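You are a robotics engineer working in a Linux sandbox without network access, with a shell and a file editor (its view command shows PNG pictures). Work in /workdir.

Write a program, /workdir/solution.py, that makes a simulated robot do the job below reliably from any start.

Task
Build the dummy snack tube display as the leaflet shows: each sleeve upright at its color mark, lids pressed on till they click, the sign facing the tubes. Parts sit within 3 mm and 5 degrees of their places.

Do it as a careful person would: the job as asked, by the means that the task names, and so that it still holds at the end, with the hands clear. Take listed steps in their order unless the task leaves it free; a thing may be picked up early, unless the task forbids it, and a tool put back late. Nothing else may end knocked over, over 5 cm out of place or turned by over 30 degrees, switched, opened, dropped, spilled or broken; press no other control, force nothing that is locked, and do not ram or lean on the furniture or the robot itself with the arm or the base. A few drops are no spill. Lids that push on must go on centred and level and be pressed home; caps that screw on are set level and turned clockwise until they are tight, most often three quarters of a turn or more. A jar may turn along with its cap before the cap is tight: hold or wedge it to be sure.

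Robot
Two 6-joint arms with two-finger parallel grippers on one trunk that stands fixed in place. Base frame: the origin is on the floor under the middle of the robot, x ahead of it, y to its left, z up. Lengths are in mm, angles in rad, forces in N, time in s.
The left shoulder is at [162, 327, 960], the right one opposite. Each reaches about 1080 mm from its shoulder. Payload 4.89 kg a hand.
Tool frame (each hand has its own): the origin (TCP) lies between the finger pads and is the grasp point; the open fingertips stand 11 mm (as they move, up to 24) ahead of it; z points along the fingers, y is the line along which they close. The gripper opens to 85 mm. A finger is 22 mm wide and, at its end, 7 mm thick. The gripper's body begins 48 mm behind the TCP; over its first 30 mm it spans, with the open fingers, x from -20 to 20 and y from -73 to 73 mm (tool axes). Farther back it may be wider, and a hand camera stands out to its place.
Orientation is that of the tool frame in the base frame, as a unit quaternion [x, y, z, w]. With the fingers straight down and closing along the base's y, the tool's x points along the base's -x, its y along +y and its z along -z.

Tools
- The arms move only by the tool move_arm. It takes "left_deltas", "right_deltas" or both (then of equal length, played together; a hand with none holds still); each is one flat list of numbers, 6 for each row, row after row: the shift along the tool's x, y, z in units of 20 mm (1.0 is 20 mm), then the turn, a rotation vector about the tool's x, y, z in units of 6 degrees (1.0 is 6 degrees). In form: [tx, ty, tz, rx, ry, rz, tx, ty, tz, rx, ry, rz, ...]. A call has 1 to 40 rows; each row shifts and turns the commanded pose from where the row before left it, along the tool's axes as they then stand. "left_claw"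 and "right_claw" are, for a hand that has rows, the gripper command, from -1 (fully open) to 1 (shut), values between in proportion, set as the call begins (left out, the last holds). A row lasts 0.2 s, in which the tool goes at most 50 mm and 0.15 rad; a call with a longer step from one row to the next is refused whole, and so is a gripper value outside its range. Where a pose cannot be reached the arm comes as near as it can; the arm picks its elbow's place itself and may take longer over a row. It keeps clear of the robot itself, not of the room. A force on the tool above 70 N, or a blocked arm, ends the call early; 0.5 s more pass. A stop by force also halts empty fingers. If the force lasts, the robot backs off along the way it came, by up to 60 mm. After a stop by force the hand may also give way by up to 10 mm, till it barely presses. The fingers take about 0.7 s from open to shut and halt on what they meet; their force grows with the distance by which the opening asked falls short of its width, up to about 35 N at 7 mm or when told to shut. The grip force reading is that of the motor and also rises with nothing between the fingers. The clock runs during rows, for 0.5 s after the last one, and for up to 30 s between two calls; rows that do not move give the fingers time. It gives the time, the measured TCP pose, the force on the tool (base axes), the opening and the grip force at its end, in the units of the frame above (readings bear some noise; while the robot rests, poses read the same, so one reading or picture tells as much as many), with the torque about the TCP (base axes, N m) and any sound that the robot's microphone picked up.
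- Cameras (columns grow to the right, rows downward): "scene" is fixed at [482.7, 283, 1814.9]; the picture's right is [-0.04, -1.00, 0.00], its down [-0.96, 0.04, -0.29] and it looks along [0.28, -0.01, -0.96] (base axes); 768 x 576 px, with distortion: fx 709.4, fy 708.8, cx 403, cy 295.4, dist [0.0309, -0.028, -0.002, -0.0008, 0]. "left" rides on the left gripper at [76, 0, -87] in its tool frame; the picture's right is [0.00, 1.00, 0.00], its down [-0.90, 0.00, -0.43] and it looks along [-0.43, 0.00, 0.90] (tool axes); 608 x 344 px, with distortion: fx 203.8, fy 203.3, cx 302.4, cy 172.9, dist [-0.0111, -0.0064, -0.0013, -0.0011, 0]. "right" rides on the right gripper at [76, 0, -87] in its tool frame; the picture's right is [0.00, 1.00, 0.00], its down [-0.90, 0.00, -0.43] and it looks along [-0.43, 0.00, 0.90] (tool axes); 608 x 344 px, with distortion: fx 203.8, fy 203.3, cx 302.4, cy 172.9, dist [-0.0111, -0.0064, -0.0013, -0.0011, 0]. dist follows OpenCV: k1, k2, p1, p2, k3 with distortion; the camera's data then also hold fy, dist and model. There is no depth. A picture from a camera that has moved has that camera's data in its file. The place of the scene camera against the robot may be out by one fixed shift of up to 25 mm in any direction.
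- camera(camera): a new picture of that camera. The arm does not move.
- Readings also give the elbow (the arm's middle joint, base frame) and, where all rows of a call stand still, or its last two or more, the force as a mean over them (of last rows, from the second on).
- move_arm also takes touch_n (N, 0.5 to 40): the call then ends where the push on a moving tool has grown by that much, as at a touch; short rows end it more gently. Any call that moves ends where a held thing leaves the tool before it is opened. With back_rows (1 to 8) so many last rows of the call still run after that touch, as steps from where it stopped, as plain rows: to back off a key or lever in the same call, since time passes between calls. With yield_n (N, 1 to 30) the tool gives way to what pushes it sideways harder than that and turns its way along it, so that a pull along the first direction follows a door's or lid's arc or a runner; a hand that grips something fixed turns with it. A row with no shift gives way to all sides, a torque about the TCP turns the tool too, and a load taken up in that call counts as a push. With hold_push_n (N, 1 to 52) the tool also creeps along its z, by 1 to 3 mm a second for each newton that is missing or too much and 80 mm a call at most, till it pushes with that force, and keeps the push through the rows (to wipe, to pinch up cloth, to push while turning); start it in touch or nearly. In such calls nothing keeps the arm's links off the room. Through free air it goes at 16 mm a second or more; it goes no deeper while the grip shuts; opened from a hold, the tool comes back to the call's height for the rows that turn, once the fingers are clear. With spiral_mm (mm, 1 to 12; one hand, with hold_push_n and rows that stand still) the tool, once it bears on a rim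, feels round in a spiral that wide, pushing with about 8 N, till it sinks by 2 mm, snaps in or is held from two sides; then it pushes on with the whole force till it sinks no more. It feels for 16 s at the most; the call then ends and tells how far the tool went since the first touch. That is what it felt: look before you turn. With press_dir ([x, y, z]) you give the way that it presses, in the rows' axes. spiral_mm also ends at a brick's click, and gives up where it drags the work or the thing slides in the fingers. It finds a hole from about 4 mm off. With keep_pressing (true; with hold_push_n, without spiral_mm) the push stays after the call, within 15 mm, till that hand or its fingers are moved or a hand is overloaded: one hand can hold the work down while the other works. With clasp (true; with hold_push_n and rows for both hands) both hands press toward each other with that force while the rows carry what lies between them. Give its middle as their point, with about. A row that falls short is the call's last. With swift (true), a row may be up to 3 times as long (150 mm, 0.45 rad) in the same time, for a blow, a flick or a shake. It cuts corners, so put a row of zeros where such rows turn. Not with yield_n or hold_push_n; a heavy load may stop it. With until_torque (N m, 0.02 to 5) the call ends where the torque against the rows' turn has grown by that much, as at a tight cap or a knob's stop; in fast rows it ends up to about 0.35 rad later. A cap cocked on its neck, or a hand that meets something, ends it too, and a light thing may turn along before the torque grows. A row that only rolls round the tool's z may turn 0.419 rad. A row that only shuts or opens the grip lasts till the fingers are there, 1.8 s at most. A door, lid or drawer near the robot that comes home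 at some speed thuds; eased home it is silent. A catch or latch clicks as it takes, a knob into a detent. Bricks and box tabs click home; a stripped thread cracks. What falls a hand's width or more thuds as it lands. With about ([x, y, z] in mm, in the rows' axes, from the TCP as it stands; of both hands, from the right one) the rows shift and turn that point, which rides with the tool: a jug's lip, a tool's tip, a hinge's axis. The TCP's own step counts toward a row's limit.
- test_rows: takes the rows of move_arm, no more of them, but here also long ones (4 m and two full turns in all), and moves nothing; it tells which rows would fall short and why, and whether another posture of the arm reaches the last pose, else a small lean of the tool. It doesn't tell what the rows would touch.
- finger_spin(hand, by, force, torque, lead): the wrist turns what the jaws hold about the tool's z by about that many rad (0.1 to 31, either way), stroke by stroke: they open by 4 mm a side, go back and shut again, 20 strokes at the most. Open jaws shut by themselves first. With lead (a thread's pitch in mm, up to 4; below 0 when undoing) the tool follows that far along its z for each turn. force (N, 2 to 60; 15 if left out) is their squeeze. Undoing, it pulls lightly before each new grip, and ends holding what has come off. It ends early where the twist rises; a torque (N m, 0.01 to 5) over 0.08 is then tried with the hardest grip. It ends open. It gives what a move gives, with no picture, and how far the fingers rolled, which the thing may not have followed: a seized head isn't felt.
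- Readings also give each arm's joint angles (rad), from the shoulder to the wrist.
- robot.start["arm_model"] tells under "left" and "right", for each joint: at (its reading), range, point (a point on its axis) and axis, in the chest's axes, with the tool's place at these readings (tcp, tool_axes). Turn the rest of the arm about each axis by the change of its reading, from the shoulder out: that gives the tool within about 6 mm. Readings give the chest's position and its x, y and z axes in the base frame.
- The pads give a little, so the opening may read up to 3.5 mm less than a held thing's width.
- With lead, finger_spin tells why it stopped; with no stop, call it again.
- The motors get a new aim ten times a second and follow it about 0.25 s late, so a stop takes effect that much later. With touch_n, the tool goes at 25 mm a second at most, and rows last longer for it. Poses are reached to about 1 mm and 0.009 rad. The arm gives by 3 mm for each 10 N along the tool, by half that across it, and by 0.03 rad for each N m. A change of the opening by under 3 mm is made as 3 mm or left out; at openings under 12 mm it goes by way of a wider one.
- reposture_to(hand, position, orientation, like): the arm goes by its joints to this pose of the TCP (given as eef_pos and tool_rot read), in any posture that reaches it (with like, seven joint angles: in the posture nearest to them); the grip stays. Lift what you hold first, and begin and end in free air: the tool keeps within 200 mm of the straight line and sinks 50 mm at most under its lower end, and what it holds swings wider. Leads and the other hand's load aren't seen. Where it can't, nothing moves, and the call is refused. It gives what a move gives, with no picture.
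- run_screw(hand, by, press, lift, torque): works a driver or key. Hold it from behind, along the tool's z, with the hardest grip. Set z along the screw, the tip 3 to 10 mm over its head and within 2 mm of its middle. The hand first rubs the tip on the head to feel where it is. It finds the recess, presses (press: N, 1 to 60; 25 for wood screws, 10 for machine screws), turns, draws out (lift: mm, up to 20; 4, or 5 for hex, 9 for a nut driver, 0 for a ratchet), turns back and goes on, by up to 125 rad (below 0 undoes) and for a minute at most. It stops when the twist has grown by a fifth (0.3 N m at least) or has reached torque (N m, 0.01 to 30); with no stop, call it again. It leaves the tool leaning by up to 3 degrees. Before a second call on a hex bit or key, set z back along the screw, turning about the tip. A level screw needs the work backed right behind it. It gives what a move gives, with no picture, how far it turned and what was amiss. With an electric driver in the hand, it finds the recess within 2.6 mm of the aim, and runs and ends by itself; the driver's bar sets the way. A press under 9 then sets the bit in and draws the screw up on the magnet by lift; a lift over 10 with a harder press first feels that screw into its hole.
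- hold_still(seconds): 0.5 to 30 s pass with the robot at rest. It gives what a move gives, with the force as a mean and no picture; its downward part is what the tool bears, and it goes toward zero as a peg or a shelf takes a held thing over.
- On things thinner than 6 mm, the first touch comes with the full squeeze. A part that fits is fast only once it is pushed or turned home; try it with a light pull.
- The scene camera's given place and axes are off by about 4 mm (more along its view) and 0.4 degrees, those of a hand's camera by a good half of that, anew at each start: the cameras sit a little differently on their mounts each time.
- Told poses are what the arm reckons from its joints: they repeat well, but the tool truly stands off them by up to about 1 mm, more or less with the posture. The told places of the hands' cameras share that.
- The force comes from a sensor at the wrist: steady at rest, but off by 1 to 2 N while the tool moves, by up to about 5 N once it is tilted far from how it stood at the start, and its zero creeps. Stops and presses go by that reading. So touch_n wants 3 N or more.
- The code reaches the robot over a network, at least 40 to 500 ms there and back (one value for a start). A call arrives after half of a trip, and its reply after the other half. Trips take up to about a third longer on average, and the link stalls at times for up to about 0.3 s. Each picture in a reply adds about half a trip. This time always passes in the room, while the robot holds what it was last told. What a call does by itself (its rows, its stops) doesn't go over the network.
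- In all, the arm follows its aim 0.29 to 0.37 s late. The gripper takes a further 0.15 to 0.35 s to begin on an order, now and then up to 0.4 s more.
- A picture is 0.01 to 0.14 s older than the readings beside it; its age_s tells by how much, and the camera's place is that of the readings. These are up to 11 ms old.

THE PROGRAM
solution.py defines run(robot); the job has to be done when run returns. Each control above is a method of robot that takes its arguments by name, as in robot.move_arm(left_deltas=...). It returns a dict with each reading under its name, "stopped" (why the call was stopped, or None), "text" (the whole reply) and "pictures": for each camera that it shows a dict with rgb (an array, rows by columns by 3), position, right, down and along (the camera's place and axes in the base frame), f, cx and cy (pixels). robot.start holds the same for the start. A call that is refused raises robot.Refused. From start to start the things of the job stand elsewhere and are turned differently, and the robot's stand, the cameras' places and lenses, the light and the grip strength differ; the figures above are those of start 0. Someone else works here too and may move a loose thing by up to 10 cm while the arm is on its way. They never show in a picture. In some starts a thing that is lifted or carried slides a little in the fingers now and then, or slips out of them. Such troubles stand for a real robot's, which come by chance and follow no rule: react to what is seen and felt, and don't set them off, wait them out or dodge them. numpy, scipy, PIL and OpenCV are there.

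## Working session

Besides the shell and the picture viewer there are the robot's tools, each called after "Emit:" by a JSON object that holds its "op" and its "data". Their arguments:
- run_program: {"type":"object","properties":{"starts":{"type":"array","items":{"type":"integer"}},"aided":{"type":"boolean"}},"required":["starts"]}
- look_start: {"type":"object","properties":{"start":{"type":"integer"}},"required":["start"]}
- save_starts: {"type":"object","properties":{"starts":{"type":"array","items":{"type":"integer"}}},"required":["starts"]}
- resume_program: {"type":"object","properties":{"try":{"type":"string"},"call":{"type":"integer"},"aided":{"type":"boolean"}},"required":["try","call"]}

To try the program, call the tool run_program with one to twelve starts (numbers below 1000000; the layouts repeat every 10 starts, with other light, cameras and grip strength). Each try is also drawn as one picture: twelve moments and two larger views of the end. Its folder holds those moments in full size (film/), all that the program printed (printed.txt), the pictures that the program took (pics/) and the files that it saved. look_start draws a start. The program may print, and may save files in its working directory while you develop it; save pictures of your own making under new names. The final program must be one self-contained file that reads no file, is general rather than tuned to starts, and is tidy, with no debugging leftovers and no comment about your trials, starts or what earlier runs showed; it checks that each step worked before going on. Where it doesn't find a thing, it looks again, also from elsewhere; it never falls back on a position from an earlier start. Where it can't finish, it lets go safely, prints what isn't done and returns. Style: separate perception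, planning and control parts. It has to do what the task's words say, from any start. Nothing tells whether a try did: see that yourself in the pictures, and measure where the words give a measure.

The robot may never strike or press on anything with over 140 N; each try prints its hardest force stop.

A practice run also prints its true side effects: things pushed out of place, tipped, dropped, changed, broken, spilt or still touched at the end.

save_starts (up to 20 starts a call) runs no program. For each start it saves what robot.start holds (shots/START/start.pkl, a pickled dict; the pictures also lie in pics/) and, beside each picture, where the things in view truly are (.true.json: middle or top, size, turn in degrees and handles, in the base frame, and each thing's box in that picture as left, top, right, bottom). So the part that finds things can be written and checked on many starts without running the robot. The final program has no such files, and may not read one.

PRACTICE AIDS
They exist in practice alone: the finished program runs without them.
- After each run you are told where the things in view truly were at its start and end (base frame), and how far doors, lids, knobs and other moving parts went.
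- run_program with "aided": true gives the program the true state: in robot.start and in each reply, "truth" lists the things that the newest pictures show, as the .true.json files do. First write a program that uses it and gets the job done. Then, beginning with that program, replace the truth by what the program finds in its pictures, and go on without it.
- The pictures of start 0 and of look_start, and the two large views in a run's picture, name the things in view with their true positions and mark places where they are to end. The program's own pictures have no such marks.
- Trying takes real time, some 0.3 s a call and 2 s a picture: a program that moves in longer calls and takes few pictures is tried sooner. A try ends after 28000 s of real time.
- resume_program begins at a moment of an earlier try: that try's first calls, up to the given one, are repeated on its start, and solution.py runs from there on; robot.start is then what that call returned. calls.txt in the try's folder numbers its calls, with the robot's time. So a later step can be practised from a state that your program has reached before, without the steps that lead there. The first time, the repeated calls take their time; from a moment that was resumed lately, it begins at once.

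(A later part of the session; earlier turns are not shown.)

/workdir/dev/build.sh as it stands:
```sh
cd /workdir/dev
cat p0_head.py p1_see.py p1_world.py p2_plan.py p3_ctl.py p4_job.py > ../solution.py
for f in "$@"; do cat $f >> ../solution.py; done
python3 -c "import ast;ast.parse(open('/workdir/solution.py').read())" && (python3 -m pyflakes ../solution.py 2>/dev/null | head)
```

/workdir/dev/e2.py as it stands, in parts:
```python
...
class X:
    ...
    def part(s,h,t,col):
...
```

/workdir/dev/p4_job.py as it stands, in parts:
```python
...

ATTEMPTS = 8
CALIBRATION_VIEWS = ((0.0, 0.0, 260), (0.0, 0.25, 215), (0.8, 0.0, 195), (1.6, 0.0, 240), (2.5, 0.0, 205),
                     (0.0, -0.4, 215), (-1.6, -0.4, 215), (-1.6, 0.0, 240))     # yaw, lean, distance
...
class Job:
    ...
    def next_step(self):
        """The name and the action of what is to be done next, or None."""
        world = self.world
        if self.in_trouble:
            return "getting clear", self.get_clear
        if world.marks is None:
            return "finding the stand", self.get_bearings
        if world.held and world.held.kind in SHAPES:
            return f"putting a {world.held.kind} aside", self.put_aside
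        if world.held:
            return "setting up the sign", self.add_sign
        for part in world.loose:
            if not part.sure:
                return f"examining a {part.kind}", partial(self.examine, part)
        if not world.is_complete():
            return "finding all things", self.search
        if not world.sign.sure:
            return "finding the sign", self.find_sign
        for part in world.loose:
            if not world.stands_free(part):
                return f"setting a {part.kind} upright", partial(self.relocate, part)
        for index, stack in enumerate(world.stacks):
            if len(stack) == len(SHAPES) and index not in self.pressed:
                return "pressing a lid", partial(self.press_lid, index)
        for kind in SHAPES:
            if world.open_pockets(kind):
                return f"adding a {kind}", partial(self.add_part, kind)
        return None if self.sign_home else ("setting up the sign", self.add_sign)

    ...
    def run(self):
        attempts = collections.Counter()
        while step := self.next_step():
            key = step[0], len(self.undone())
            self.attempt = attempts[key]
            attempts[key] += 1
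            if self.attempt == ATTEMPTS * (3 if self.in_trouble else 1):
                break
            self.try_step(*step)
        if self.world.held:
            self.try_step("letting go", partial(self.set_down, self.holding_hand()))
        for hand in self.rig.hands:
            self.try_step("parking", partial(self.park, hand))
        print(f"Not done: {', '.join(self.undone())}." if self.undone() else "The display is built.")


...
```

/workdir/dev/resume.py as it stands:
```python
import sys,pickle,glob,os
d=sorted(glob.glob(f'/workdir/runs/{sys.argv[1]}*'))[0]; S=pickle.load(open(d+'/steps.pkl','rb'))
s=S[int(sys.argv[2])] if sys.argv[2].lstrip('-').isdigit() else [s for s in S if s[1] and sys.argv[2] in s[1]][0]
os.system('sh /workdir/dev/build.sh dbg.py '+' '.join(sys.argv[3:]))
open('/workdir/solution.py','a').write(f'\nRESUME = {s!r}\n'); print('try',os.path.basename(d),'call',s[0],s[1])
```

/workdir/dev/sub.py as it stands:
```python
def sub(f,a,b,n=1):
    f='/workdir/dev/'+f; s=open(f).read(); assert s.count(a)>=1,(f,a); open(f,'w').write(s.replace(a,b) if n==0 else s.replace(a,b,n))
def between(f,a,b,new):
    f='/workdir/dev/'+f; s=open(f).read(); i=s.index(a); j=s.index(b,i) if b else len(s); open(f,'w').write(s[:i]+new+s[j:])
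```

```bash
cd /workdir; sed -n 303,432p dev/p2_plan.py; cat dev/p3_ctl.py
```

```text
        costs = [cost(*angles[i, :2], axes[i] @ CAMERA_AIM) for i in good] + 0.3 * self.whim(len(good))
        tools = (Frame(places[i], axes[i]) for i in good[costs.argsort()])
        return list(itertools.islice((tool for tool in tools if self.sees(tool.to_world(HAND_CAMERA.p), target)), 3))

    def costs(self, choices, balls, least_gap):
        """What each choice of tool frames costs for being tight or far; infinite where it can't be done."""
        costs = np.full(len(choices), np.inf)
        downward = [i for i, (tool, *_) in enumerate(choices) if tool.R[2, 2] < -0.2 and abs(tool.R[2, 1]) < 0.5]
        if downward:
            spare, gaps = self.rate([choices[i] for i in downward], balls)
            tightness = 2.0 * np.maximum(least_gap + 9 - gaps, 0) + 0.3 * (FAR - gaps) + 0.8 * np.maximum(14 - spare, 0)
            costs[downward] = np.where((spare > 1) & (gaps > least_gap), tightness, np.inf)
        return costs + 12 * self.whim(len(costs))


def posed_like(yaw, lean=0.0):
    """The cost of a viewpoint that should have this yaw and lean."""
    return lambda its_yaw, its_lean, _: abs(wrap(its_yaw - yaw)) + 3 * abs(its_lean - lean)


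def looking_along(yaw, *directions):
    """The cost of a viewpoint that should look one of these ways, with the hand not far from this yaw."""
    return lambda its_yaw, its_lean, aim: (np.linalg.norm(aim - unit(np.array(directions)), axis=1).min()
                                           + 0.15 * abs(its_lean) + 0.06 * abs(wrap(its_yaw - yaw)))


def search_targets(world):
    """Places for a hand's camera to look at, each with a turn of the hand: first where a thing was last seen."""
    middle = world.stand.frame.p
    first = middle if world.last_seen is None else np.r_[world.last_seen[:2], world.table_z]
    others = sorted(middle + grid((-110, 130), (-480, -240, 0, 240, 480), [0]), key=lambda p: np.linalg.norm(p - first))
    return [(first, 0.0), (first, 1.2), (first, -1.2)] + [(place, 0.0) for place in others]


# ---- moving things

LIFT = 20.0
HOVER = 11.0        # over the height at which a thing meets its place
LEAN_COSTS = {0: 0, -12: 6, 12: 9, -20: 12, 20: 14, -28: 20, 28: 22, -35: 28, 35: 30, -42: 36, 42: 38}
WAYS_TO_LEAVE = {"core": [(0, 0), (20, 0), (90, 0)], "sleeve": [(0, 0), (20, 0), (90, 0)],    # tilt (degrees), height
                 "weight": [(0, 0), (30, 0), (45, 0), (60, 0), (130, 0)],
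                 "lid": [(0, 0), (30, 0), (60, 0), (60, 12), (60, 24), (55, 36), (180, 0)]}
DRAG = 42.0
STEEP_LEAN_COSTS = {-50: 40, 50: 41, -58: 43, 58: 44, -65: 46, 65: 47, -72: 49, 72: 50, -80: 52, 80: 53}


@dataclass
class Grasp:
    """The tool's frame in that of a thing, the width that the fingers meet there and their squeeze."""
    frame: Frame
    width: float
    squeeze: float
    cost: float = 0.0


@dataclass
class Move:
    """How one hand takes a thing, and the tool's frame once the thing is over its goal."""
    thing: Thing
    grasp: Grasp
    opening: float
    hover: Frame
    cost: float

    @property
    def pick(self):
        return self.thing.frame @ self.grasp.frame


def backed(tool, distance):
    return tool.shifted(-distance * tool.R[:, 2])


def look_pose(world, pick):
    """Back from a grasp, and up, until the fingers are over all loose parts."""
    height = world.table_z + world.headroom() + 24
    pose = backed(pick, np.clip((height - pick.p[2]) / max(-pick.R[2, 2], 0.1), 55.0, 170.0))
    return pose.shifted(max(height - pose.p[2], 0) * UP)


def lift_pose(arm, pick, height):
    """Straight up from a grasp, or back along the fingers where the arm doesn't reach that."""
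    above = pick.shifted(height * UP)
    return above if arm.solve(above.p[None], above.R[None])[0][0] > 2 else backed(pick, height / max(-pick.R[2, 2], 0.3))


def clear_height(world, thing):
    """How far a thing has to go up to be free of what it stands on, in or around."""
    under = [other for other in itertools.chain(*world.stacks) if np.linalg.norm((other.centre - thing.centre)[:2]) < 25]
    if thing.kind == "sign":
        under = [other for other in (world.rest, world.stand) if other and other.distance(thing.frame.p) < 10]
    return max([LIFT] + [other.surface()[:, 2].max() - thing.surface()[:, 2].min() + 9 for other in under])


def carrying_way(planner, thing, grasp, start, goal, margin=11.0):
    balls = np.vstack([hand_balls(grasp.width), grasp.frame.inverse().carry(part_balls(thing.kind))])
    return planner.way(start, goal, balls, margin, 16.0, keep_low=True)


def first_with_way(planner, moves):
    """The cheapest of the moves whose thing can be carried."""
    for move in sorted(moves, key=lambda move: move.cost)[:8]:
        lift = lift_pose(planner.arm, move.pick, clear_height(planner.world, move.thing))
        if carrying_way(planner, move.thing, move.grasp, lift, move.hover, 14.0):
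            return move
    return None


def round_grasp(shape, degrees, cost, end=ORIGIN):
    """A grip across a round part, closing along its y and leaning against its axis."""
    lean = math.radians(degrees)
    axes, tip = tool_frame(np.zeros(3), 0.0, lean).R, fingertip_reach(shape.grip_width)
    if shape.height > 40:
        pad, height = np.array([0, 0, tip - 15.0]), shape.tip_height + 15.0
    else:
        pad = np.array([np.clip(13.0 * lean, -9.5, 9.5), 0, tip])
        height = shape.tip_height + (11 - abs(pad[0])) * abs(math.sin(lean))
    return Grasp(end @ Frame(height * UP - axes @ pad, axes), shape.grip_width, shape.squeeze, cost)


def seating_grasps(kind):
    return [round_grasp(SHAPES[kind], *pair) for pair in LEAN_COSTS.items()]


def all_grasps(kind):
    """Also steep ones, and those from the foot's side."""
    foot = DISC if kind == "weight" else SHAPES[kind]
    return [round_grasp(shape, degrees, cost, end) for degrees, cost in {**LEAN_COSTS, **STEEP_LEAN_COSTS}.items()
            for shape, end in ((SHAPES[kind], ORIGIN), (foot, upside_down(foot.height)))]



# ======================================================================================
# Control
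# ======================================================================================

class Trouble(Exception):
    """A step did not go as planned."""


class Lost(Trouble):
    """The held part has left the fingers."""


class Hand:
    """Moves one hand and keeps its readings.

    Rows count from the commanded pose, which the robot doesn't tell; the aim keeps track of it.
    The camera's told place is steadier than the told tool pose, so each picture trims the latter.
    """

    def __init__(self, rig, name):
        self.rig, self.name = rig, name
        self.arm = Arm(name, rig.robot.start)
        self.trim, self.falls_short = ORIGIN, False
        self.aim = self.frame
        mount = self.frame.inverse() @ camera_frame(rig.robot.start["pictures"][name])
        usual = np.linalg.norm(mount.p - HAND_CAMERA.p) < 3 and angle_between(mount, HAND_CAMERA) < 0.01
        self.mount = HAND_CAMERA if usual else mount

    def _reading(self, key):
        return self.rig.readings[f"{self.name}_{key}"]

    def _told_frame(self):
        return Frame(np.array(self._reading("eef_pos"), float), Rotation.from_quat(self._reading("tool_rot")).as_matrix())

    @property
    def frame(self):
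        """The tool's measured frame."""
        told = self._told_frame()
        return Frame(self.trim.p + told.p, self.trim.R @ told.R)

    @property
    def yaw(self):
        return tool_pose(self.aim)[3]

    @property
    def down(self):
        """The way down in the tool's axes."""
        return [float(value) for value in -self.aim.R[2]]

    @property
    def opening(self):
        return float(self._reading("width"))

    @property
    def grip_force(self):
        return float(self._reading("gripper_force"))

    @property
    def body(self):
        return self.arm.body(self.frame, self.opening)

    def picture(self):
        picture = self.rig.picture(self.name)
        seen, told = camera_frame(picture) @ self.mount.inverse(), self._told_frame()
        self.trim = Frame(seen.p - told.p, seen.R @ told.R.T)
        if not self.falls_short:
            twist = Rotation.from_matrix(seen.R @ self.aim.R.T).as_rotvec()
            play = np.linalg.norm(twist) < 0.02     # the joints' play evens out over several pictures
            self.aim = Frame(seen.p, turn((0.15 if play else 1.0) * twist) @ self.aim.R)
        return picture

    def _call(self, rows, **options):
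        """Why the call was stopped, if it was."""
        options[f"{self.name}_deltas"] = [float(value) for value in np.ravel(rows)]
        try:
            self.rig.move(**options)
        except self.rig.robot.Refused as refusal:
            return f"a move was refused: {refusal}"
        self.falls_short = "out of reach" in self.rig.readings["text"]
        return self.rig.readings["stopped"]

    def follow(self, frames, rest=0, opening=None, **options):
        """Runs through tool frames, one a row, then rests for some rows.

        Tells whether the touch that was asked for ended it. Any other stop is trouble.
        """
        rows = []
        for frame in frames:
            step = self.aim.inverse() @ frame
            rows.append(np.r_[step.p / 20, Rotation.from_matrix(step.R).as_rotvec() / math.radians(6)])
            self.aim = frame
        rows += [np.zeros(6)] * rest
        if opening is not None:
            options[f"{self.name}_claw"] = float(np.clip(1 - opening / 42.5, -1, 1))
        for first in range(0, len(rows), 40):
            stopped = self._call(rows[first:first + 40], **options)
            if stopped:
                self.aim = Frame(self.frame.p, (self.aim if angle_between(self.aim, self.frame) < 0.02 else self.frame).R)
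                if "as much as was asked" in stopped:
                    return True
                raise (Lost if "left the tool" in stopped else Trouble)(stopped)
        return False

    def line(self, *goals, step=20.0, **options):
        """Goes straight to one tool frame after the other."""
        frames = []
        for start, goal in zip((self.aim, *goals), goals):
            spin = Rotation.from_matrix(start.R.T @ goal.R).as_rotvec()
            count = max(1, math.ceil(max(np.linalg.norm(goal.p - start.p), 200 * np.linalg.norm(spin)) / step))
            frames += [Frame(start.p + share * (goal.p - start.p), start.R @ turn(share * spin))
                       for share in np.arange(1, count + 1) / count]
        return self.follow(frames, **options)

    def shift(self, by, **options):
        return self.line(self.aim.shifted(by), **options)

    def grip(self, opening):
        """Sets the fingers' opening and waits for them."""
        self.follow([], rest=3, opening=opening)
        return self.opening

    def holds(self, width):
        return max(width - 7, width / 3) < self.opening < width + 3 and self.grip_force > 0.6

    def take_hold(self, grasp):
        self.grip(grasp.width - grasp.squeeze)
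        return self.holds(grasp.width)

    def back_off(self, distance=60.0):
        self.line(backed(self.aim, distance), step=15.0, rest=2)

    def press_down(self, force):
        """Presses straight down and eases off again, giving way sideways so that nothing is dragged."""
        for push in (force, 1.5):
            self.follow([], rest=6, hold_push_n=push, yield_n=1.5, press_dir=self.down)
        self.aim = self.frame

    def wipe(self, shift, force):
        """Goes along while it presses down."""
        self.shift(shift, step=3.0, rest=2, hold_push_n=force, press_dir=self.down)
        self.aim = Frame(self.frame.p, self.aim.R)


class Rig:
    """The robot: its newest readings, what it has heard and its two hands."""

    def __init__(self, robot):
        self.robot, self.readings = robot, robot.start
        self.hands = [Hand(self, name) for name in ("left", "right")]
        self.snaps = 0

    def move(self, **options):
        self.readings = self.robot.move_arm(**options)
        self.snaps += any("heard" in line and ("snap" in line or "click" in line)
                          for line in self.readings["text"].splitlines())

    def picture(self, camera):
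        return self.robot.camera(camera=camera)["pictures"][camera]
```

```bash
cd /workdir/dev; python3 - <<'E'
from sub import *
sub('p4_job.py','ATTEMPTS = 8\n','ATTEMPTS = 10       # at a step; three times as many at the chores that follow other steps\nCHORES = ("getting clear", "examining a part")\n')
sub('p4_job.py','return f"examining a {part.kind}", partial','return "examining a part", partial')
sub('p4_job.py','ATTEMPTS * (3 if self.in_trouble else 1)','ATTEMPTS * (3 if step[0] in CHORES else 1)')
E
python3 resume.py 037_start50 18; cat show.sh sumry.sh
```

```text
try 037_start50 call 177 setting a core upright
sed -e 's/  */ /g' -e 's/\[ /[/g' -e 's/[a-z_]*\/\([a-z_]*\)/\1/' -e 's/ cpu [0-9]*//' $(ls -d /workdir/runs/$1* | head -1)/trace.txt | cut -c1-${2:-170}
cd /workdir/runs; for d in $1_*; do echo "== $d $(tail -1 $d/printed.txt)"; grep -E "^!!" $d/trace.txt | grep -v "display is built" | cut -c4-150 | uniq -c | head -${2:-12}; grep -E "true sign in slot" $d/trace.txt | tail -1;  grep sign_lean $d/trace.txt | tail -1; done
```

Emit:
{"op": "resume_program", "data": {"try": "037_start50", "call": 177, "aided": true}}

```text
start 50: the program ran to its end; ended at 1088 s after 290 calls; force stops 0; side effects: none; picture: runs/040_start50/film.png
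truly, at the start (base frame, mm): display stand middle [809.0, 293.0, 751.0], turned -88.0 degrees; ballast weight middle [704.0, 99.0, 754.0], turned -179.0 degrees; wooden core middle [752.0, 489.0, 781.0], turned -59.0 degrees; green sleeve middle [754.0, 579.0, 783.0], turned 65.0 degrees; ballast weight middle [944.0, 350.0, 754.0], turned -56.0 degrees; wooden core middle [664.0, 391.0, 781.0], turned 46.0 degrees; pink sleeve middle [843.0, 582.0, 783.0], turned 11.0 degrees; ballast weight middle [680.0, 253.0, 754.0], turned 141.0 degrees; wooden core middle [870.0, 480.0, 781.0], turned 95.0 degrees; blue sleeve middle [668.0, 620.0, 783.0], turned -111.0 degrees; display sign middle [830.0, -108.0, 835.0], turned -162.0 degrees; tube lid middle [673.0, -7.0, 747.0], turned 149.0 degrees; tube lid middle [857.0, 92.0, 747.0], turned 74.0 degrees; tube lid middle [975.0, 64.0, 747.0], turned 166.0 degrees; sign rest middle [829.0, -105.0, 750.0], turned -72.0 degrees
truly, at the end (base frame, mm): display stand middle [809.0, 293.0, 751.0], turned -88.0 degrees; ballast weight middle [798.0, 205.0, 772.0], turned -179.0 degrees; green sleeve middle [793.0, 380.0, 810.0], turned 39.0 degrees; ballast weight middle [792.0, 380.0, 772.0], turned -58.0 degrees; pink sleeve middle [796.0, 292.0, 810.0], turned 71.0 degrees; ballast weight middle [796.0, 292.0, 772.0], turned 141.0 degrees; blue sleeve middle [798.0, 205.0, 810.0], turned -112.0 degrees; display sign middle [853.0, 295.0, 836.0], turned -88.0 degrees; tube lid middle [793.0, 380.0, 848.0], turned 149.0 degrees; tube lid middle [796.0, 292.0, 848.0], turned 74.0 degrees; tube lid middle [798.0, 205.0, 848.0], turned 126.0 degrees
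setting a core upright: the core is not where it was
setting a core upright: the core is no longer there
The display is built.
t=1088 cpu=102 pics=112
```

```bash
cd /workdir/dev; sh build.sh dbg.py
```

```text
(no output)
```

Emit:
{"op": "run_program", "data": {"starts": [60,61,62,63,64,65,66,67,68,69], "aided": true}}

```text
start 60: the program ran to its end; ended at 612 s after 285 calls; force stops 0; side effects: none; picture: runs/041_start60/film.png
truly, at the start (base frame, mm): display stand middle [809.0, 293.0, 751.0], turned -88.0 degrees; ballast weight middle [704.0, 99.0, 754.0], turned -179.0 degrees; wooden core middle [752.0, 489.0, 781.0], turned -59.0 degrees; green sleeve middle [754.0, 579.0, 783.0], turned 65.0 degrees; ballast weight middle [944.0, 350.0, 754.0], turned -56.0 degrees; wooden core middle [664.0, 391.0, 781.0], turned 46.0 degrees; pink sleeve middle [843.0, 582.0, 783.0], turned 11.0 degrees; ballast weight middle [680.0, 253.0, 754.0], turned 141.0 degrees; wooden core middle [870.0, 480.0, 781.0], turned 95.0 degrees; blue sleeve middle [668.0, 620.0, 783.0], turned -111.0 degrees; display sign middle [830.0, -108.0, 835.0], turned -162.0 degrees; tube lid middle [673.0, -7.0, 747.0], turned 149.0 degrees; tube lid middle [857.0, 92.0, 747.0], turned 74.0 degrees; tube lid middle [975.0, 64.0, 747.0], turned 166.0 degrees; sign rest middle [829.0, -105.0, 750.0], turned -72.0 degrees
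truly, at the end (base frame, mm): display stand middle [809.0, 293.0, 751.0], turned -88.0 degrees; ballast weight middle [799.0, 205.0, 772.0], turned -178.0 degrees; green sleeve middle [792.0, 379.0, 810.0], turned 35.0 degrees; ballast weight middle [792.0, 379.0, 772.0], turned -56.0 degrees; pink sleeve middle [795.0, 291.0, 810.0], turned 71.0 degrees; ballast weight middle [796.0, 292.0, 772.0], turned 141.0 degrees; blue sleeve middle [799.0, 206.0, 810.0], turned -111.0 degrees; display sign middle [853.0, 295.0, 836.0], turned -88.0 degrees; tube lid middle [792.0, 379.0, 848.0], turned 150.0 degrees; tube lid middle [795.0, 291.0, 848.0], turned 74.0 degrees; tube lid middle [799.0, 206.0, 848.0], turned 127.0 degrees
The display is built.
t=612 cpu=64 pics=111

start 61: the program ran to its end; ended at 618 s after 297 calls; force stops 0; side effects: none; picture: runs/041_start61/film.png
truly, at the start (base frame, mm): display stand middle [766.0, 323.0, 751.0], turned 139.0 degrees; ballast weight middle [652.0, 117.0, 754.0], turned -93.0 degrees; wooden core middle [744.0, 671.0, 781.0], turned 74.0 degrees; green sleeve middle [775.0, 570.0, 783.0], turned 13.0 degrees; ballast weight middle [967.0, 257.0, 754.0], turned 4.0 degrees; wooden core middle [856.0, 672.0, 781.0], turned 107.0 degrees; pink sleeve middle [954.0, 567.0, 783.0], turned 56.0 degrees; ballast weight middle [981.0, 132.0, 754.0], turned 146.0 degrees; wooden core middle [981.0, 396.0, 781.0], turned 44.0 degrees; blue sleeve middle [690.0, 515.0, 783.0], turned 151.0 degrees; display sign middle [877.0, -129.0, 835.0], turned -172.0 degrees; tube lid middle [745.0, -54.0, 747.0], turned 19.0 degrees; tube lid middle [800.0, 105.0, 747.0], turned -21.0 degrees; tube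 lid middle [882.0, 6.0, 747.0], turned -92.0 degrees
truly, at the end (base frame, mm): display stand middle [766.0, 323.0, 751.0], turned 139.0 degrees; ballast weight middle [841.0, 277.0, 772.0], turned -93.0 degrees; green sleeve middle [842.0, 276.0, 810.0], turned 12.0 degrees; pink sleeve middle [776.0, 334.0, 810.0], turned 55.0 degrees; ballast weight middle [710.0, 391.0, 772.0], turned 147.0 degrees; blue sleeve middle [709.0, 390.0, 810.0], turned -148.0 degrees; display sign middle [737.0, 289.0, 836.0], turned 139.0 degrees; tube lid middle [709.0, 390.0, 848.0], turned 22.0 degrees; tube lid middle [776.0, 334.0, 848.0], turned -23.0 degrees; tube lid middle [842.0, 276.0, 848.0], turned -92.0 degrees
adding a lid: the lid is no longer there
The display is built.
t=618 cpu=72 pics=115

start 62: the program ran to its end; ended at 595 s after 311 calls; force stops 0; side effects: none; picture: runs/041_start62/film.png
truly, at the start (base frame, mm): display stand middle [820.0, 306.0, 751.0], turned -90.0 degrees; ballast weight middle [956.0, 229.0, 754.0], turned 6.0 degrees; wooden core middle [711.0, 684.0, 781.0], turned 75.0 degrees; green sleeve middle [788.0, 551.0, 783.0], turned -105.0 degrees; ballast weight middle [670.0, 169.0, 754.0], turned -35.0 degrees; wooden core middle [972.0, 438.0, 781.0], turned -61.0 degrees; pink sleeve middle [967.0, 556.0, 783.0], turned -126.0 degrees; ballast weight middle [924.0, 116.0, 754.0], turned 13.0 degrees; wooden core middle [710.0, 444.0, 781.0], turned 36.0 degrees; blue sleeve middle [678.0, 566.0, 783.0], turned 159.0 degrees; display sign middle [772.0, -129.0, 835.0], turned -150.0 degrees; tube lid middle [667.0, -6.0, 747.0], turned 3.0 degrees; tube lid middle [771.0, 86.0, 747.0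], turned -99.0 degrees; tube lid middle [933.0, -35.0, 747.0], turned 97.0 degrees; sign rest middle [771.0, -127.0, 750.0], turned -60.0 degrees
truly, at the end (base frame, mm): display stand middle [820.0, 306.0, 751.0], turned -90.0 degrees; ballast weight middle [807.0, 306.0, 772.0], turned 6.0 degrees; green sleeve middle [808.0, 393.0, 810.0], turned -135.0 degrees; ballast weight middle [807.0, 393.0, 772.0], turned -35.0 degrees; pink sleeve middle [807.0, 307.0, 810.0], turned -116.0 degrees; ballast weight middle [807.0, 219.0, 772.0], turned 13.0 degrees; blue sleeve middle [806.0, 219.0, 810.0], turned 159.0 degrees; display sign middle [865.0, 306.0, 836.0], turned -90.0 degrees; tube lid middle [806.0, 219.0, 848.0], turned 2.0 degrees; tube lid middle [807.0, 307.0, 848.0], turned -99.0 degrees; tube lid middle [808.0, 393.0, 848.0], turned 67.0 degrees
The display is built.
t=595 cpu=86 pics=122

start 63: the program ran to its end; ended at 549 s after 289 calls; force stops 0; side effects: none; picture: runs/041_start63/film.png
truly, at the start (base frame, mm): display stand middle [851.0, 446.0, 751.0], turned -91.0 degrees; ballast weight middle [656.0, 307.0, 754.0], turned 160.0 degrees; wooden core middle [972.0, 466.0, 781.0], turned 116.0 degrees; green sleeve middle [710.0, 441.0, 783.0], turned 141.0 degrees; ballast weight middle [756.0, 173.0, 754.0], turned -173.0 degrees; wooden core middle [973.0, 265.0, 781.0], turned -42.0 degrees; pink sleeve middle [856.0, 688.0, 783.0], turned -175.0 degrees; ballast weight middle [909.0, 168.0, 754.0], turned 94.0 degrees; wooden core middle [986.0, 665.0, 781.0], turned -162.0 degrees; blue sleeve middle [690.0, 585.0, 783.0], turned -99.0 degrees; display sign middle [796.0, -123.0, 835.0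], turned -146.0 degrees; tube lid middle [700.0, 14.0, 747.0], turned -34.0 degrees; tube lid middle [823.0, 87.0, 747.0], turned -166.0 degrees; tube lid middle [998.0, 71.0, 747.0], turned 53.0 degrees; sign rest middle [795.0, -120.0, 750.0], turned -56.0 degrees
truly, at the end (base frame, mm): display stand middle [851.0, 446.0, 751.0], turned -91.0 degrees; ballast weight middle [837.0, 446.0, 772.0], turned 159.0 degrees; green sleeve middle [837.0, 534.0, 810.0], turned 161.0 degrees; ballast weight middle [838.0, 533.0, 772.0], turned -173.0 degrees; pink sleeve middle [837.0, 445.0, 810.0], turned -175.0 degrees; ballast weight middle [836.0, 360.0, 772.0], turned 94.0 degrees; blue sleeve middle [835.0, 359.0, 810.0], turned -99.0 degrees; display sign middle [896.0, 445.0, 836.0], turned -91.0 degrees; tube lid middle [837.0, 534.0, 848.0], turned -35.0 degrees; tube lid middle [837.0, 445.0, 848.0], turned -166.0 degrees; tube lid middle [835.0, 359.0, 848.0], turned 13.0 degrees
The display is built.
t=549 cpu=66 pics=113

start 64: the program ran to its end; ended at 733 s after 322 calls; force stops 0; side effects: none; picture: runs/041_start64/film.png
truly, at the start (base frame, mm): display stand middle [848.0, 307.0, 751.0], turned -68.0 degrees; ballast weight middle [649.0, 112.0, 754.0], turned -71.0 degrees; wooden core middle [666.0, 577.0, 781.0], turned 133.0 degrees; green sleeve middle [863.0, 606.0, 783.0], turned 169.0 degrees; ballast weight middle [671.0, 280.0, 754.0], turned 72.0 degrees; wooden core middle [687.0, 427.0, 781.0], turned -167.0 degrees; pink sleeve middle [969.0, 566.0, 783.0], turned 15.0 degrees; ballast weight middle [992.0, 1.0, 754.0], turned -50.0 degrees; wooden core middle [884.0, 501.0, 781.0], turned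 166.0 degrees; blue sleeve middle [694.0, 665.0, 783.0], turned -46.0 degrees; display sign middle [916.0, -116.0, 835.0], turned -150.0 degrees; tube lid middle [768.0, 102.0, 747.0], turned -73.0 degrees; tube lid middle [707.0, -15.0, 747.0], turned 174.0 degrees; tube lid middle [892.0, 9.0, 747.0], turned 164.0 degrees
truly, at the end (base frame, mm): display stand middle [848.0, 307.0, 751.0], turned -68.0 degrees; ballast weight middle [868.0, 222.0, 772.0], turned -71.0 degrees; green sleeve middle [802.0, 381.0, 810.0], turned 167.0 degrees; ballast weight middle [835.0, 301.0, 772.0], turned 72.0 degrees; pink sleeve middle [836.0, 301.0, 810.0], turned 5.0 degrees; ballast weight middle [802.0, 381.0, 772.0], turned -50.0 degrees; blue sleeve middle [869.0, 221.0, 810.0], turned -46.0 degrees; display sign middle [890.0, 323.0, 836.0], turned -68.0 degrees; tube lid middle [836.0, 301.0, 848.0], turned -72.0 degrees; tube lid middle [802.0, 381.0, 848.0], turned 174.0 degrees; tube lid middle [869.0, 221.0, 848.0], turned 164.0 degrees
adding a core: the core is not where it was
setting up the sign: the sign is not where it was
The display is built.
t=733 cpu=96 pics=126

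start 65: the program ran to its end; ended at 949 s after 417 calls; force stops 0; side effects: none; picture: runs/041_start65/film.png
truly, at the start (base frame, mm): display stand middle [824.0, 327.0, 751.0], turned 148.0 degrees; ballast weight middle [671.0, 128.0, 754.0], turned -96.0 degrees; wooden core middle [762.0, 520.0, 781.0], turned 113.0 degrees; green sleeve middle [760.0, 611.0, 783.0], turned 25.0 degrees; ballast weight middle [800.0, 138.0, 754.0], turned -56.0 degrees; wooden core middle [990.0, 556.0, 781.0], turned -38.0 degrees; pink sleeve middle [869.0, 545.0, 783.0], turned -87.0 degrees; ballast weight middle [968.0, 114.0, 754.0], turned -166.0 degrees; wooden core middle [829.0, 688.0, 781.0], turned 178.0 degrees; blue sleeve middle [687.0, 717.0, 783.0], turned -11.0 degrees; display sign middle [825.0, -119.0, 835.0], turned -164.0 degrees; tube lid middle [700.0, -27.0, 747.0], turned -20.0 degrees; tube lid middle [864.0, 47.0, 747.0], turned 97.0 degrees; tube lid middle [973.0, -12.0, 747.0], turned 40.0 degrees; sign rest middle [824.0, -117.0, 750.0], turned -74.0 degrees
truly, at the end (base frame, mm): display stand middle [824.0, 327.0, 751.0], turned 148.0 degrees; ballast weight middle [757.0, 385.0, 772.0], turned -96.0 degrees; green sleeve middle [906.0, 295.0, 810.0], turned 25.0 degrees; ballast weight middle [832.0, 340.0, 772.0], turned -56.0 degrees; pink sleeve middle [832.0, 340.0, 810.0], turned -88.0 degrees; ballast weight middle [906.0, 294.0, 772.0], turned -166.0 degrees; blue sleeve middle [758.0, 385.0, 810.0], turned -10.0 degrees; display sign middle [801.0, 289.0, 836.0], turned 148.0 degrees; tube lid middle [758.0, 385.0, 848.0], turned -20.0 degrees; tube lid middle [832.0, 340.0, 848.0], turned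 97.0 degrees; tube lid middle [906.0, 295.0, 848.0], turned 40.0 degrees
setting up the sign: the sign is not where it was
setting up the sign: the sign is not where it was
The display is built.
t=948 cpu=96 pics=168

start 66: the program ran to its end; ended at 668 s after 324 calls; force stops 0; side effects: none; picture: runs/041_start66/film.png
truly, at the start (base frame, mm): display stand middle [811.0, 315.0, 751.0], turned -96.0 degrees; ballast weight middle [741.0, 103.0, 754.0], turned 85.0 degrees; wooden core middle [688.0, 439.0, 781.0], turned 8.0 degrees; green sleeve middle [883.0, 671.0, 783.0], turned 86.0 degrees; ballast weight middle [668.0, 287.0, 754.0], turned -87.0 degrees; wooden core middle [787.0, 562.0, 781.0], turned -103.0 degrees; pink sleeve middle [869.0, 553.0, 783.0], turned 1.0 degrees; ballast weight middle [951.0, 268.0, 754.0], turned -89.0 degrees; wooden core middle [970.0, 517.0, 781.0], turned -147.0 degrees; blue sleeve middle [687.0, 550.0, 783.0], turned -56.0 degrees; display sign middle [775.0, -130.0, 835.0], turned 157.0 degrees; tube lid middle [678.0, -18.0, 747.0], turned 162.0 degrees; tube lid middle [805.0, 21.0, 747.0], turned -95.0 degrees; tube lid middle [913.0, 104.0, 747.0], turned -164.0 degrees; sign rest middle [776.0, -128.0, 750.0], turned -113.0 degrees
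truly, at the end (base frame, mm): display stand middle [811.0, 315.0, 751.0], turned -96.0 degrees; ballast weight middle [807.0, 403.0, 772.0], turned 85.0 degrees; green sleeve middle [807.0, 403.0, 810.0], turned 86.0 degrees; ballast weight middle [798.0, 316.0, 772.0], turned -86.0 degrees; pink sleeve middle [798.0, 317.0, 810.0], turned 1.0 degrees; ballast weight middle [789.0, 229.0, 772.0], turned -89.0 degrees; blue sleeve middle [789.0, 229.0, 810.0], turned -56.0 degrees; display sign middle [855.0, 311.0, 836.0], turned -96.0 degrees; tube lid middle [807.0, 403.0, 848.0], turned 171.0 degrees; tube lid middle [789.0, 229.0, 848.0], turned -95.0 degrees; tube lid middle [798.0, 317.0, 848.0], turned -164.0 degrees
setting up the sign: the sign doesn't go down the slot
setting up the sign: the sign doesn't go down the slot
The display is built.
t=668 cpu=84 pics=127

start 67: the program ran to its end; ended at 927 s after 388 calls; force stops 0; side effects: none; picture: runs/041_start67/film.png
truly, at the start (base frame, mm): display stand middle [849.0, -453.0, 751.0], turned -98.0 degrees; ballast weight middle [751.0, -673.0, 754.0], turned 38.0 degrees; wooden core middle [608.0, -425.0, 781.0], turned 50.0 degrees; green sleeve middle [1053.0, -161.0, 783.0], turned 81.0 degrees; ballast weight middle [709.0, -306.0, 754.0], turned -92.0 degrees; wooden core middle [789.0, -208.0, 781.0], turned 12.0 degrees; pink sleeve middle [938.0, -234.0, 783.0], turned -98.0 degrees; ballast weight middle [475.0, -781.0, 754.0], turned -132.0 degrees; wooden core middle [1079.0, -256.0, 781.0], turned 105.0 degrees; blue sleeve middle [890.0, -134.0, 783.0], turned -68.0 degrees; display sign middle [510.0, -690.0, 835.0], turned 137.0 degrees; tube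 lid middle [542.0, -522.0, 747.0], turned -70.0 degrees; tube lid middle [632.0, -603.0, 747.0], turned 138.0 degrees; tube lid middle [786.0, -767.0, 747.0], turned 162.0 degrees; sign rest middle [512.0, -687.0, 750.0], turned -133.0 degrees
truly, at the end (base frame, mm): display stand middle [849.0, -453.0, 751.0], turned -98.0 degrees; ballast weight middle [823.0, -537.0, 772.0], turned 30.0 degrees; green sleeve middle [849.0, -363.0, 810.0], turned 140.0 degrees; ballast weight middle [835.0, -452.0, 772.0], turned -90.0 degrees; pink sleeve middle [835.0, -452.0, 810.0], turned -98.0 degrees; ballast weight middle [849.0, -365.0, 772.0], turned -132.0 degrees; blue sleeve middle [824.0, -537.0, 810.0], turned -67.0 degrees; display sign middle [894.0, -459.0, 836.0], turned -98.0 degrees; tube lid middle [824.0, -537.0, 848.0], turned -71.0 degrees; tube lid middle [835.0, -452.0, 848.0], turned 138.0 degrees; tube lid middle [849.0, -363.0, 848.0], turned 162.0 degrees; sign rest middle [512.0, -687.0, 750.0], turned -133.0 degrees; mold panel middle [316.0, -911.0, 773.0], turned -45.0 degrees
adding a weight: stopped in row 5 (right hand): the held thing left the tool; the commanded pose is now the measured one
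adding a weight: stopped in row 4 (right hand): the held thing left the tool; the commanded pose is now the measured one
adding a weight: stopped in row 5 (right hand): the held thing left the tool; the commanded pose is now the measured one
adding a core: the core has slid far in the fingers
adding a core: the core has slid far in the fingers
The display is built.
t=927 cpu=217 pics=149

start 68: the program ran to its end; ended at 576 s after 292 calls; force stops 0; side effects: none; picture: runs/041_start68/film.png
truly, at the start (base frame, mm): display stand middle [752.0, -418.0, 751.0], turned -133.0 degrees; ballast weight middle [657.0, -275.0, 754.0], turned -65.0 degrees; wooden core middle [823.0, -139.0, 781.0], turned 82.0 degrees; green sleeve middle [900.0, -195.0, 783.0], turned -89.0 degrees; ballast weight middle [617.0, -358.0, 754.0], turned -62.0 degrees; wooden core middle [867.0, -456.0, 781.0], turned 143.0 degrees; pink sleeve middle [926.0, -300.0, 783.0], turned 150.0 degrees; ballast weight middle [684.0, -633.0, 754.0], turned -21.0 degrees; wooden core middle [995.0, -360.0, 781.0], turned -9.0 degrees; blue sleeve middle [1014.0, -103.0, 783.0], turned -94.0 degrees; display sign middle [447.0, -695.0, 835.0], turned 126.0 degrees; tube lid middle [468.0, -528.0, 747.0], turned 131.0 degrees; tube lid middle [530.0, -457.0, 747.0], turned 41.0 degrees; tube lid middle [592.0, -703.0, 747.0], turned -92.0 degrees; sign rest middle [449.0, -693.0, 750.0], turned -144.0 degrees
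truly, at the end (base frame, mm): display stand middle [752.0, -418.0, 751.0], turned -133.0 degrees; ballast weight middle [801.0, -344.0, 772.0], turned -65.0 degrees; green sleeve middle [801.0, -344.0, 810.0], turned -89.0 degrees; ballast weight middle [742.0, -408.0, 772.0], turned -62.0 degrees; pink sleeve middle [742.0, -409.0, 810.0], turned 140.0 degrees; ballast weight middle [682.0, -472.0, 772.0], turned -20.0 degrees; blue sleeve middle [682.0, -472.0, 810.0], turned -91.0 degrees; display sign middle [785.0, -449.0, 836.0], turned -133.0 degrees; tube lid middle [682.0, -472.0, 848.0], turned 131.0 degrees; tube lid middle [742.0, -409.0, 848.0], turned 41.0 degrees; tube lid middle [801.0, -344.0, 848.0], turned -91.0 degrees; sign rest middle [449.0, -693.0, 750.0], turned -144.0 degrees; mold panel middle [281.0, -876.0, 773.0], turned -45.0 degrees; mold panel middle [255.0, -902.0, 773.0], turned -45.0 degrees
The display is built.
t=576 cpu=68 pics=114

start 69: the program ran to its end; ended at 603 s after 290 calls; force stops 0; side effects: none; picture: runs/041_start69/film.png
truly, at the start (base frame, mm): display stand middle [845.0, 324.0, 751.0], turned 18.0 degrees; ballast weight middle [762.0, 106.0, 754.0], turned 88.0 degrees; wooden core middle [651.0, 690.0, 781.0], turned 162.0 degrees; green sleeve middle [763.0, 606.0, 783.0], turned 9.0 degrees; ballast weight middle [939.0, 98.0, 754.0], turned -85.0 degrees; wooden core middle [892.0, 516.0, 781.0], turned -138.0 degrees; pink sleeve middle [914.0, 659.0, 783.0], turned -120.0 degrees; ballast weight middle [946.0, -82.0, 754.0], turned 174.0 degrees; wooden core middle [658.0, 464.0, 781.0], turned 4.0 degrees; blue sleeve middle [660.0, 543.0, 783.0], turned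 143.0 degrees; display sign middle [768.0, -103.0, 835.0], turned -169.0 degrees; tube lid middle [649.0, -1.0, 747.0], turned -68.0 degrees; tube lid middle [778.0, 2.0, 747.0], turned 179.0 degrees; tube lid middle [923.0, -2.0, 747.0], turned 171.0 degrees; sign rest middle [767.0, -101.0, 750.0], turned -79.0 degrees
truly, at the end (base frame, mm): display stand middle [845.0, 324.0, 751.0], turned 18.0 degrees; ballast weight middle [850.0, 310.0, 772.0], turned 88.0 degrees; green sleeve middle [767.0, 283.0, 810.0], turned 9.0 degrees; ballast weight middle [932.0, 337.0, 772.0], turned -85.0 degrees; pink sleeve middle [850.0, 310.0, 810.0], turned -120.0 degrees; ballast weight middle [767.0, 283.0, 772.0], turned 174.0 degrees; blue sleeve middle [932.0, 336.0, 810.0], turned 143.0 degrees; display sign middle [831.0, 366.0, 836.0], turned 18.0 degrees; tube lid middle [932.0, 336.0, 848.0], turned -68.0 degrees; tube lid middle [849.0, 310.0, 849.0], turned 169.0 degrees; tube lid middle [767.0, 283.0, 848.0], turned -179.0 degrees
The display is built.
t=603 cpu=88 pics=114
```

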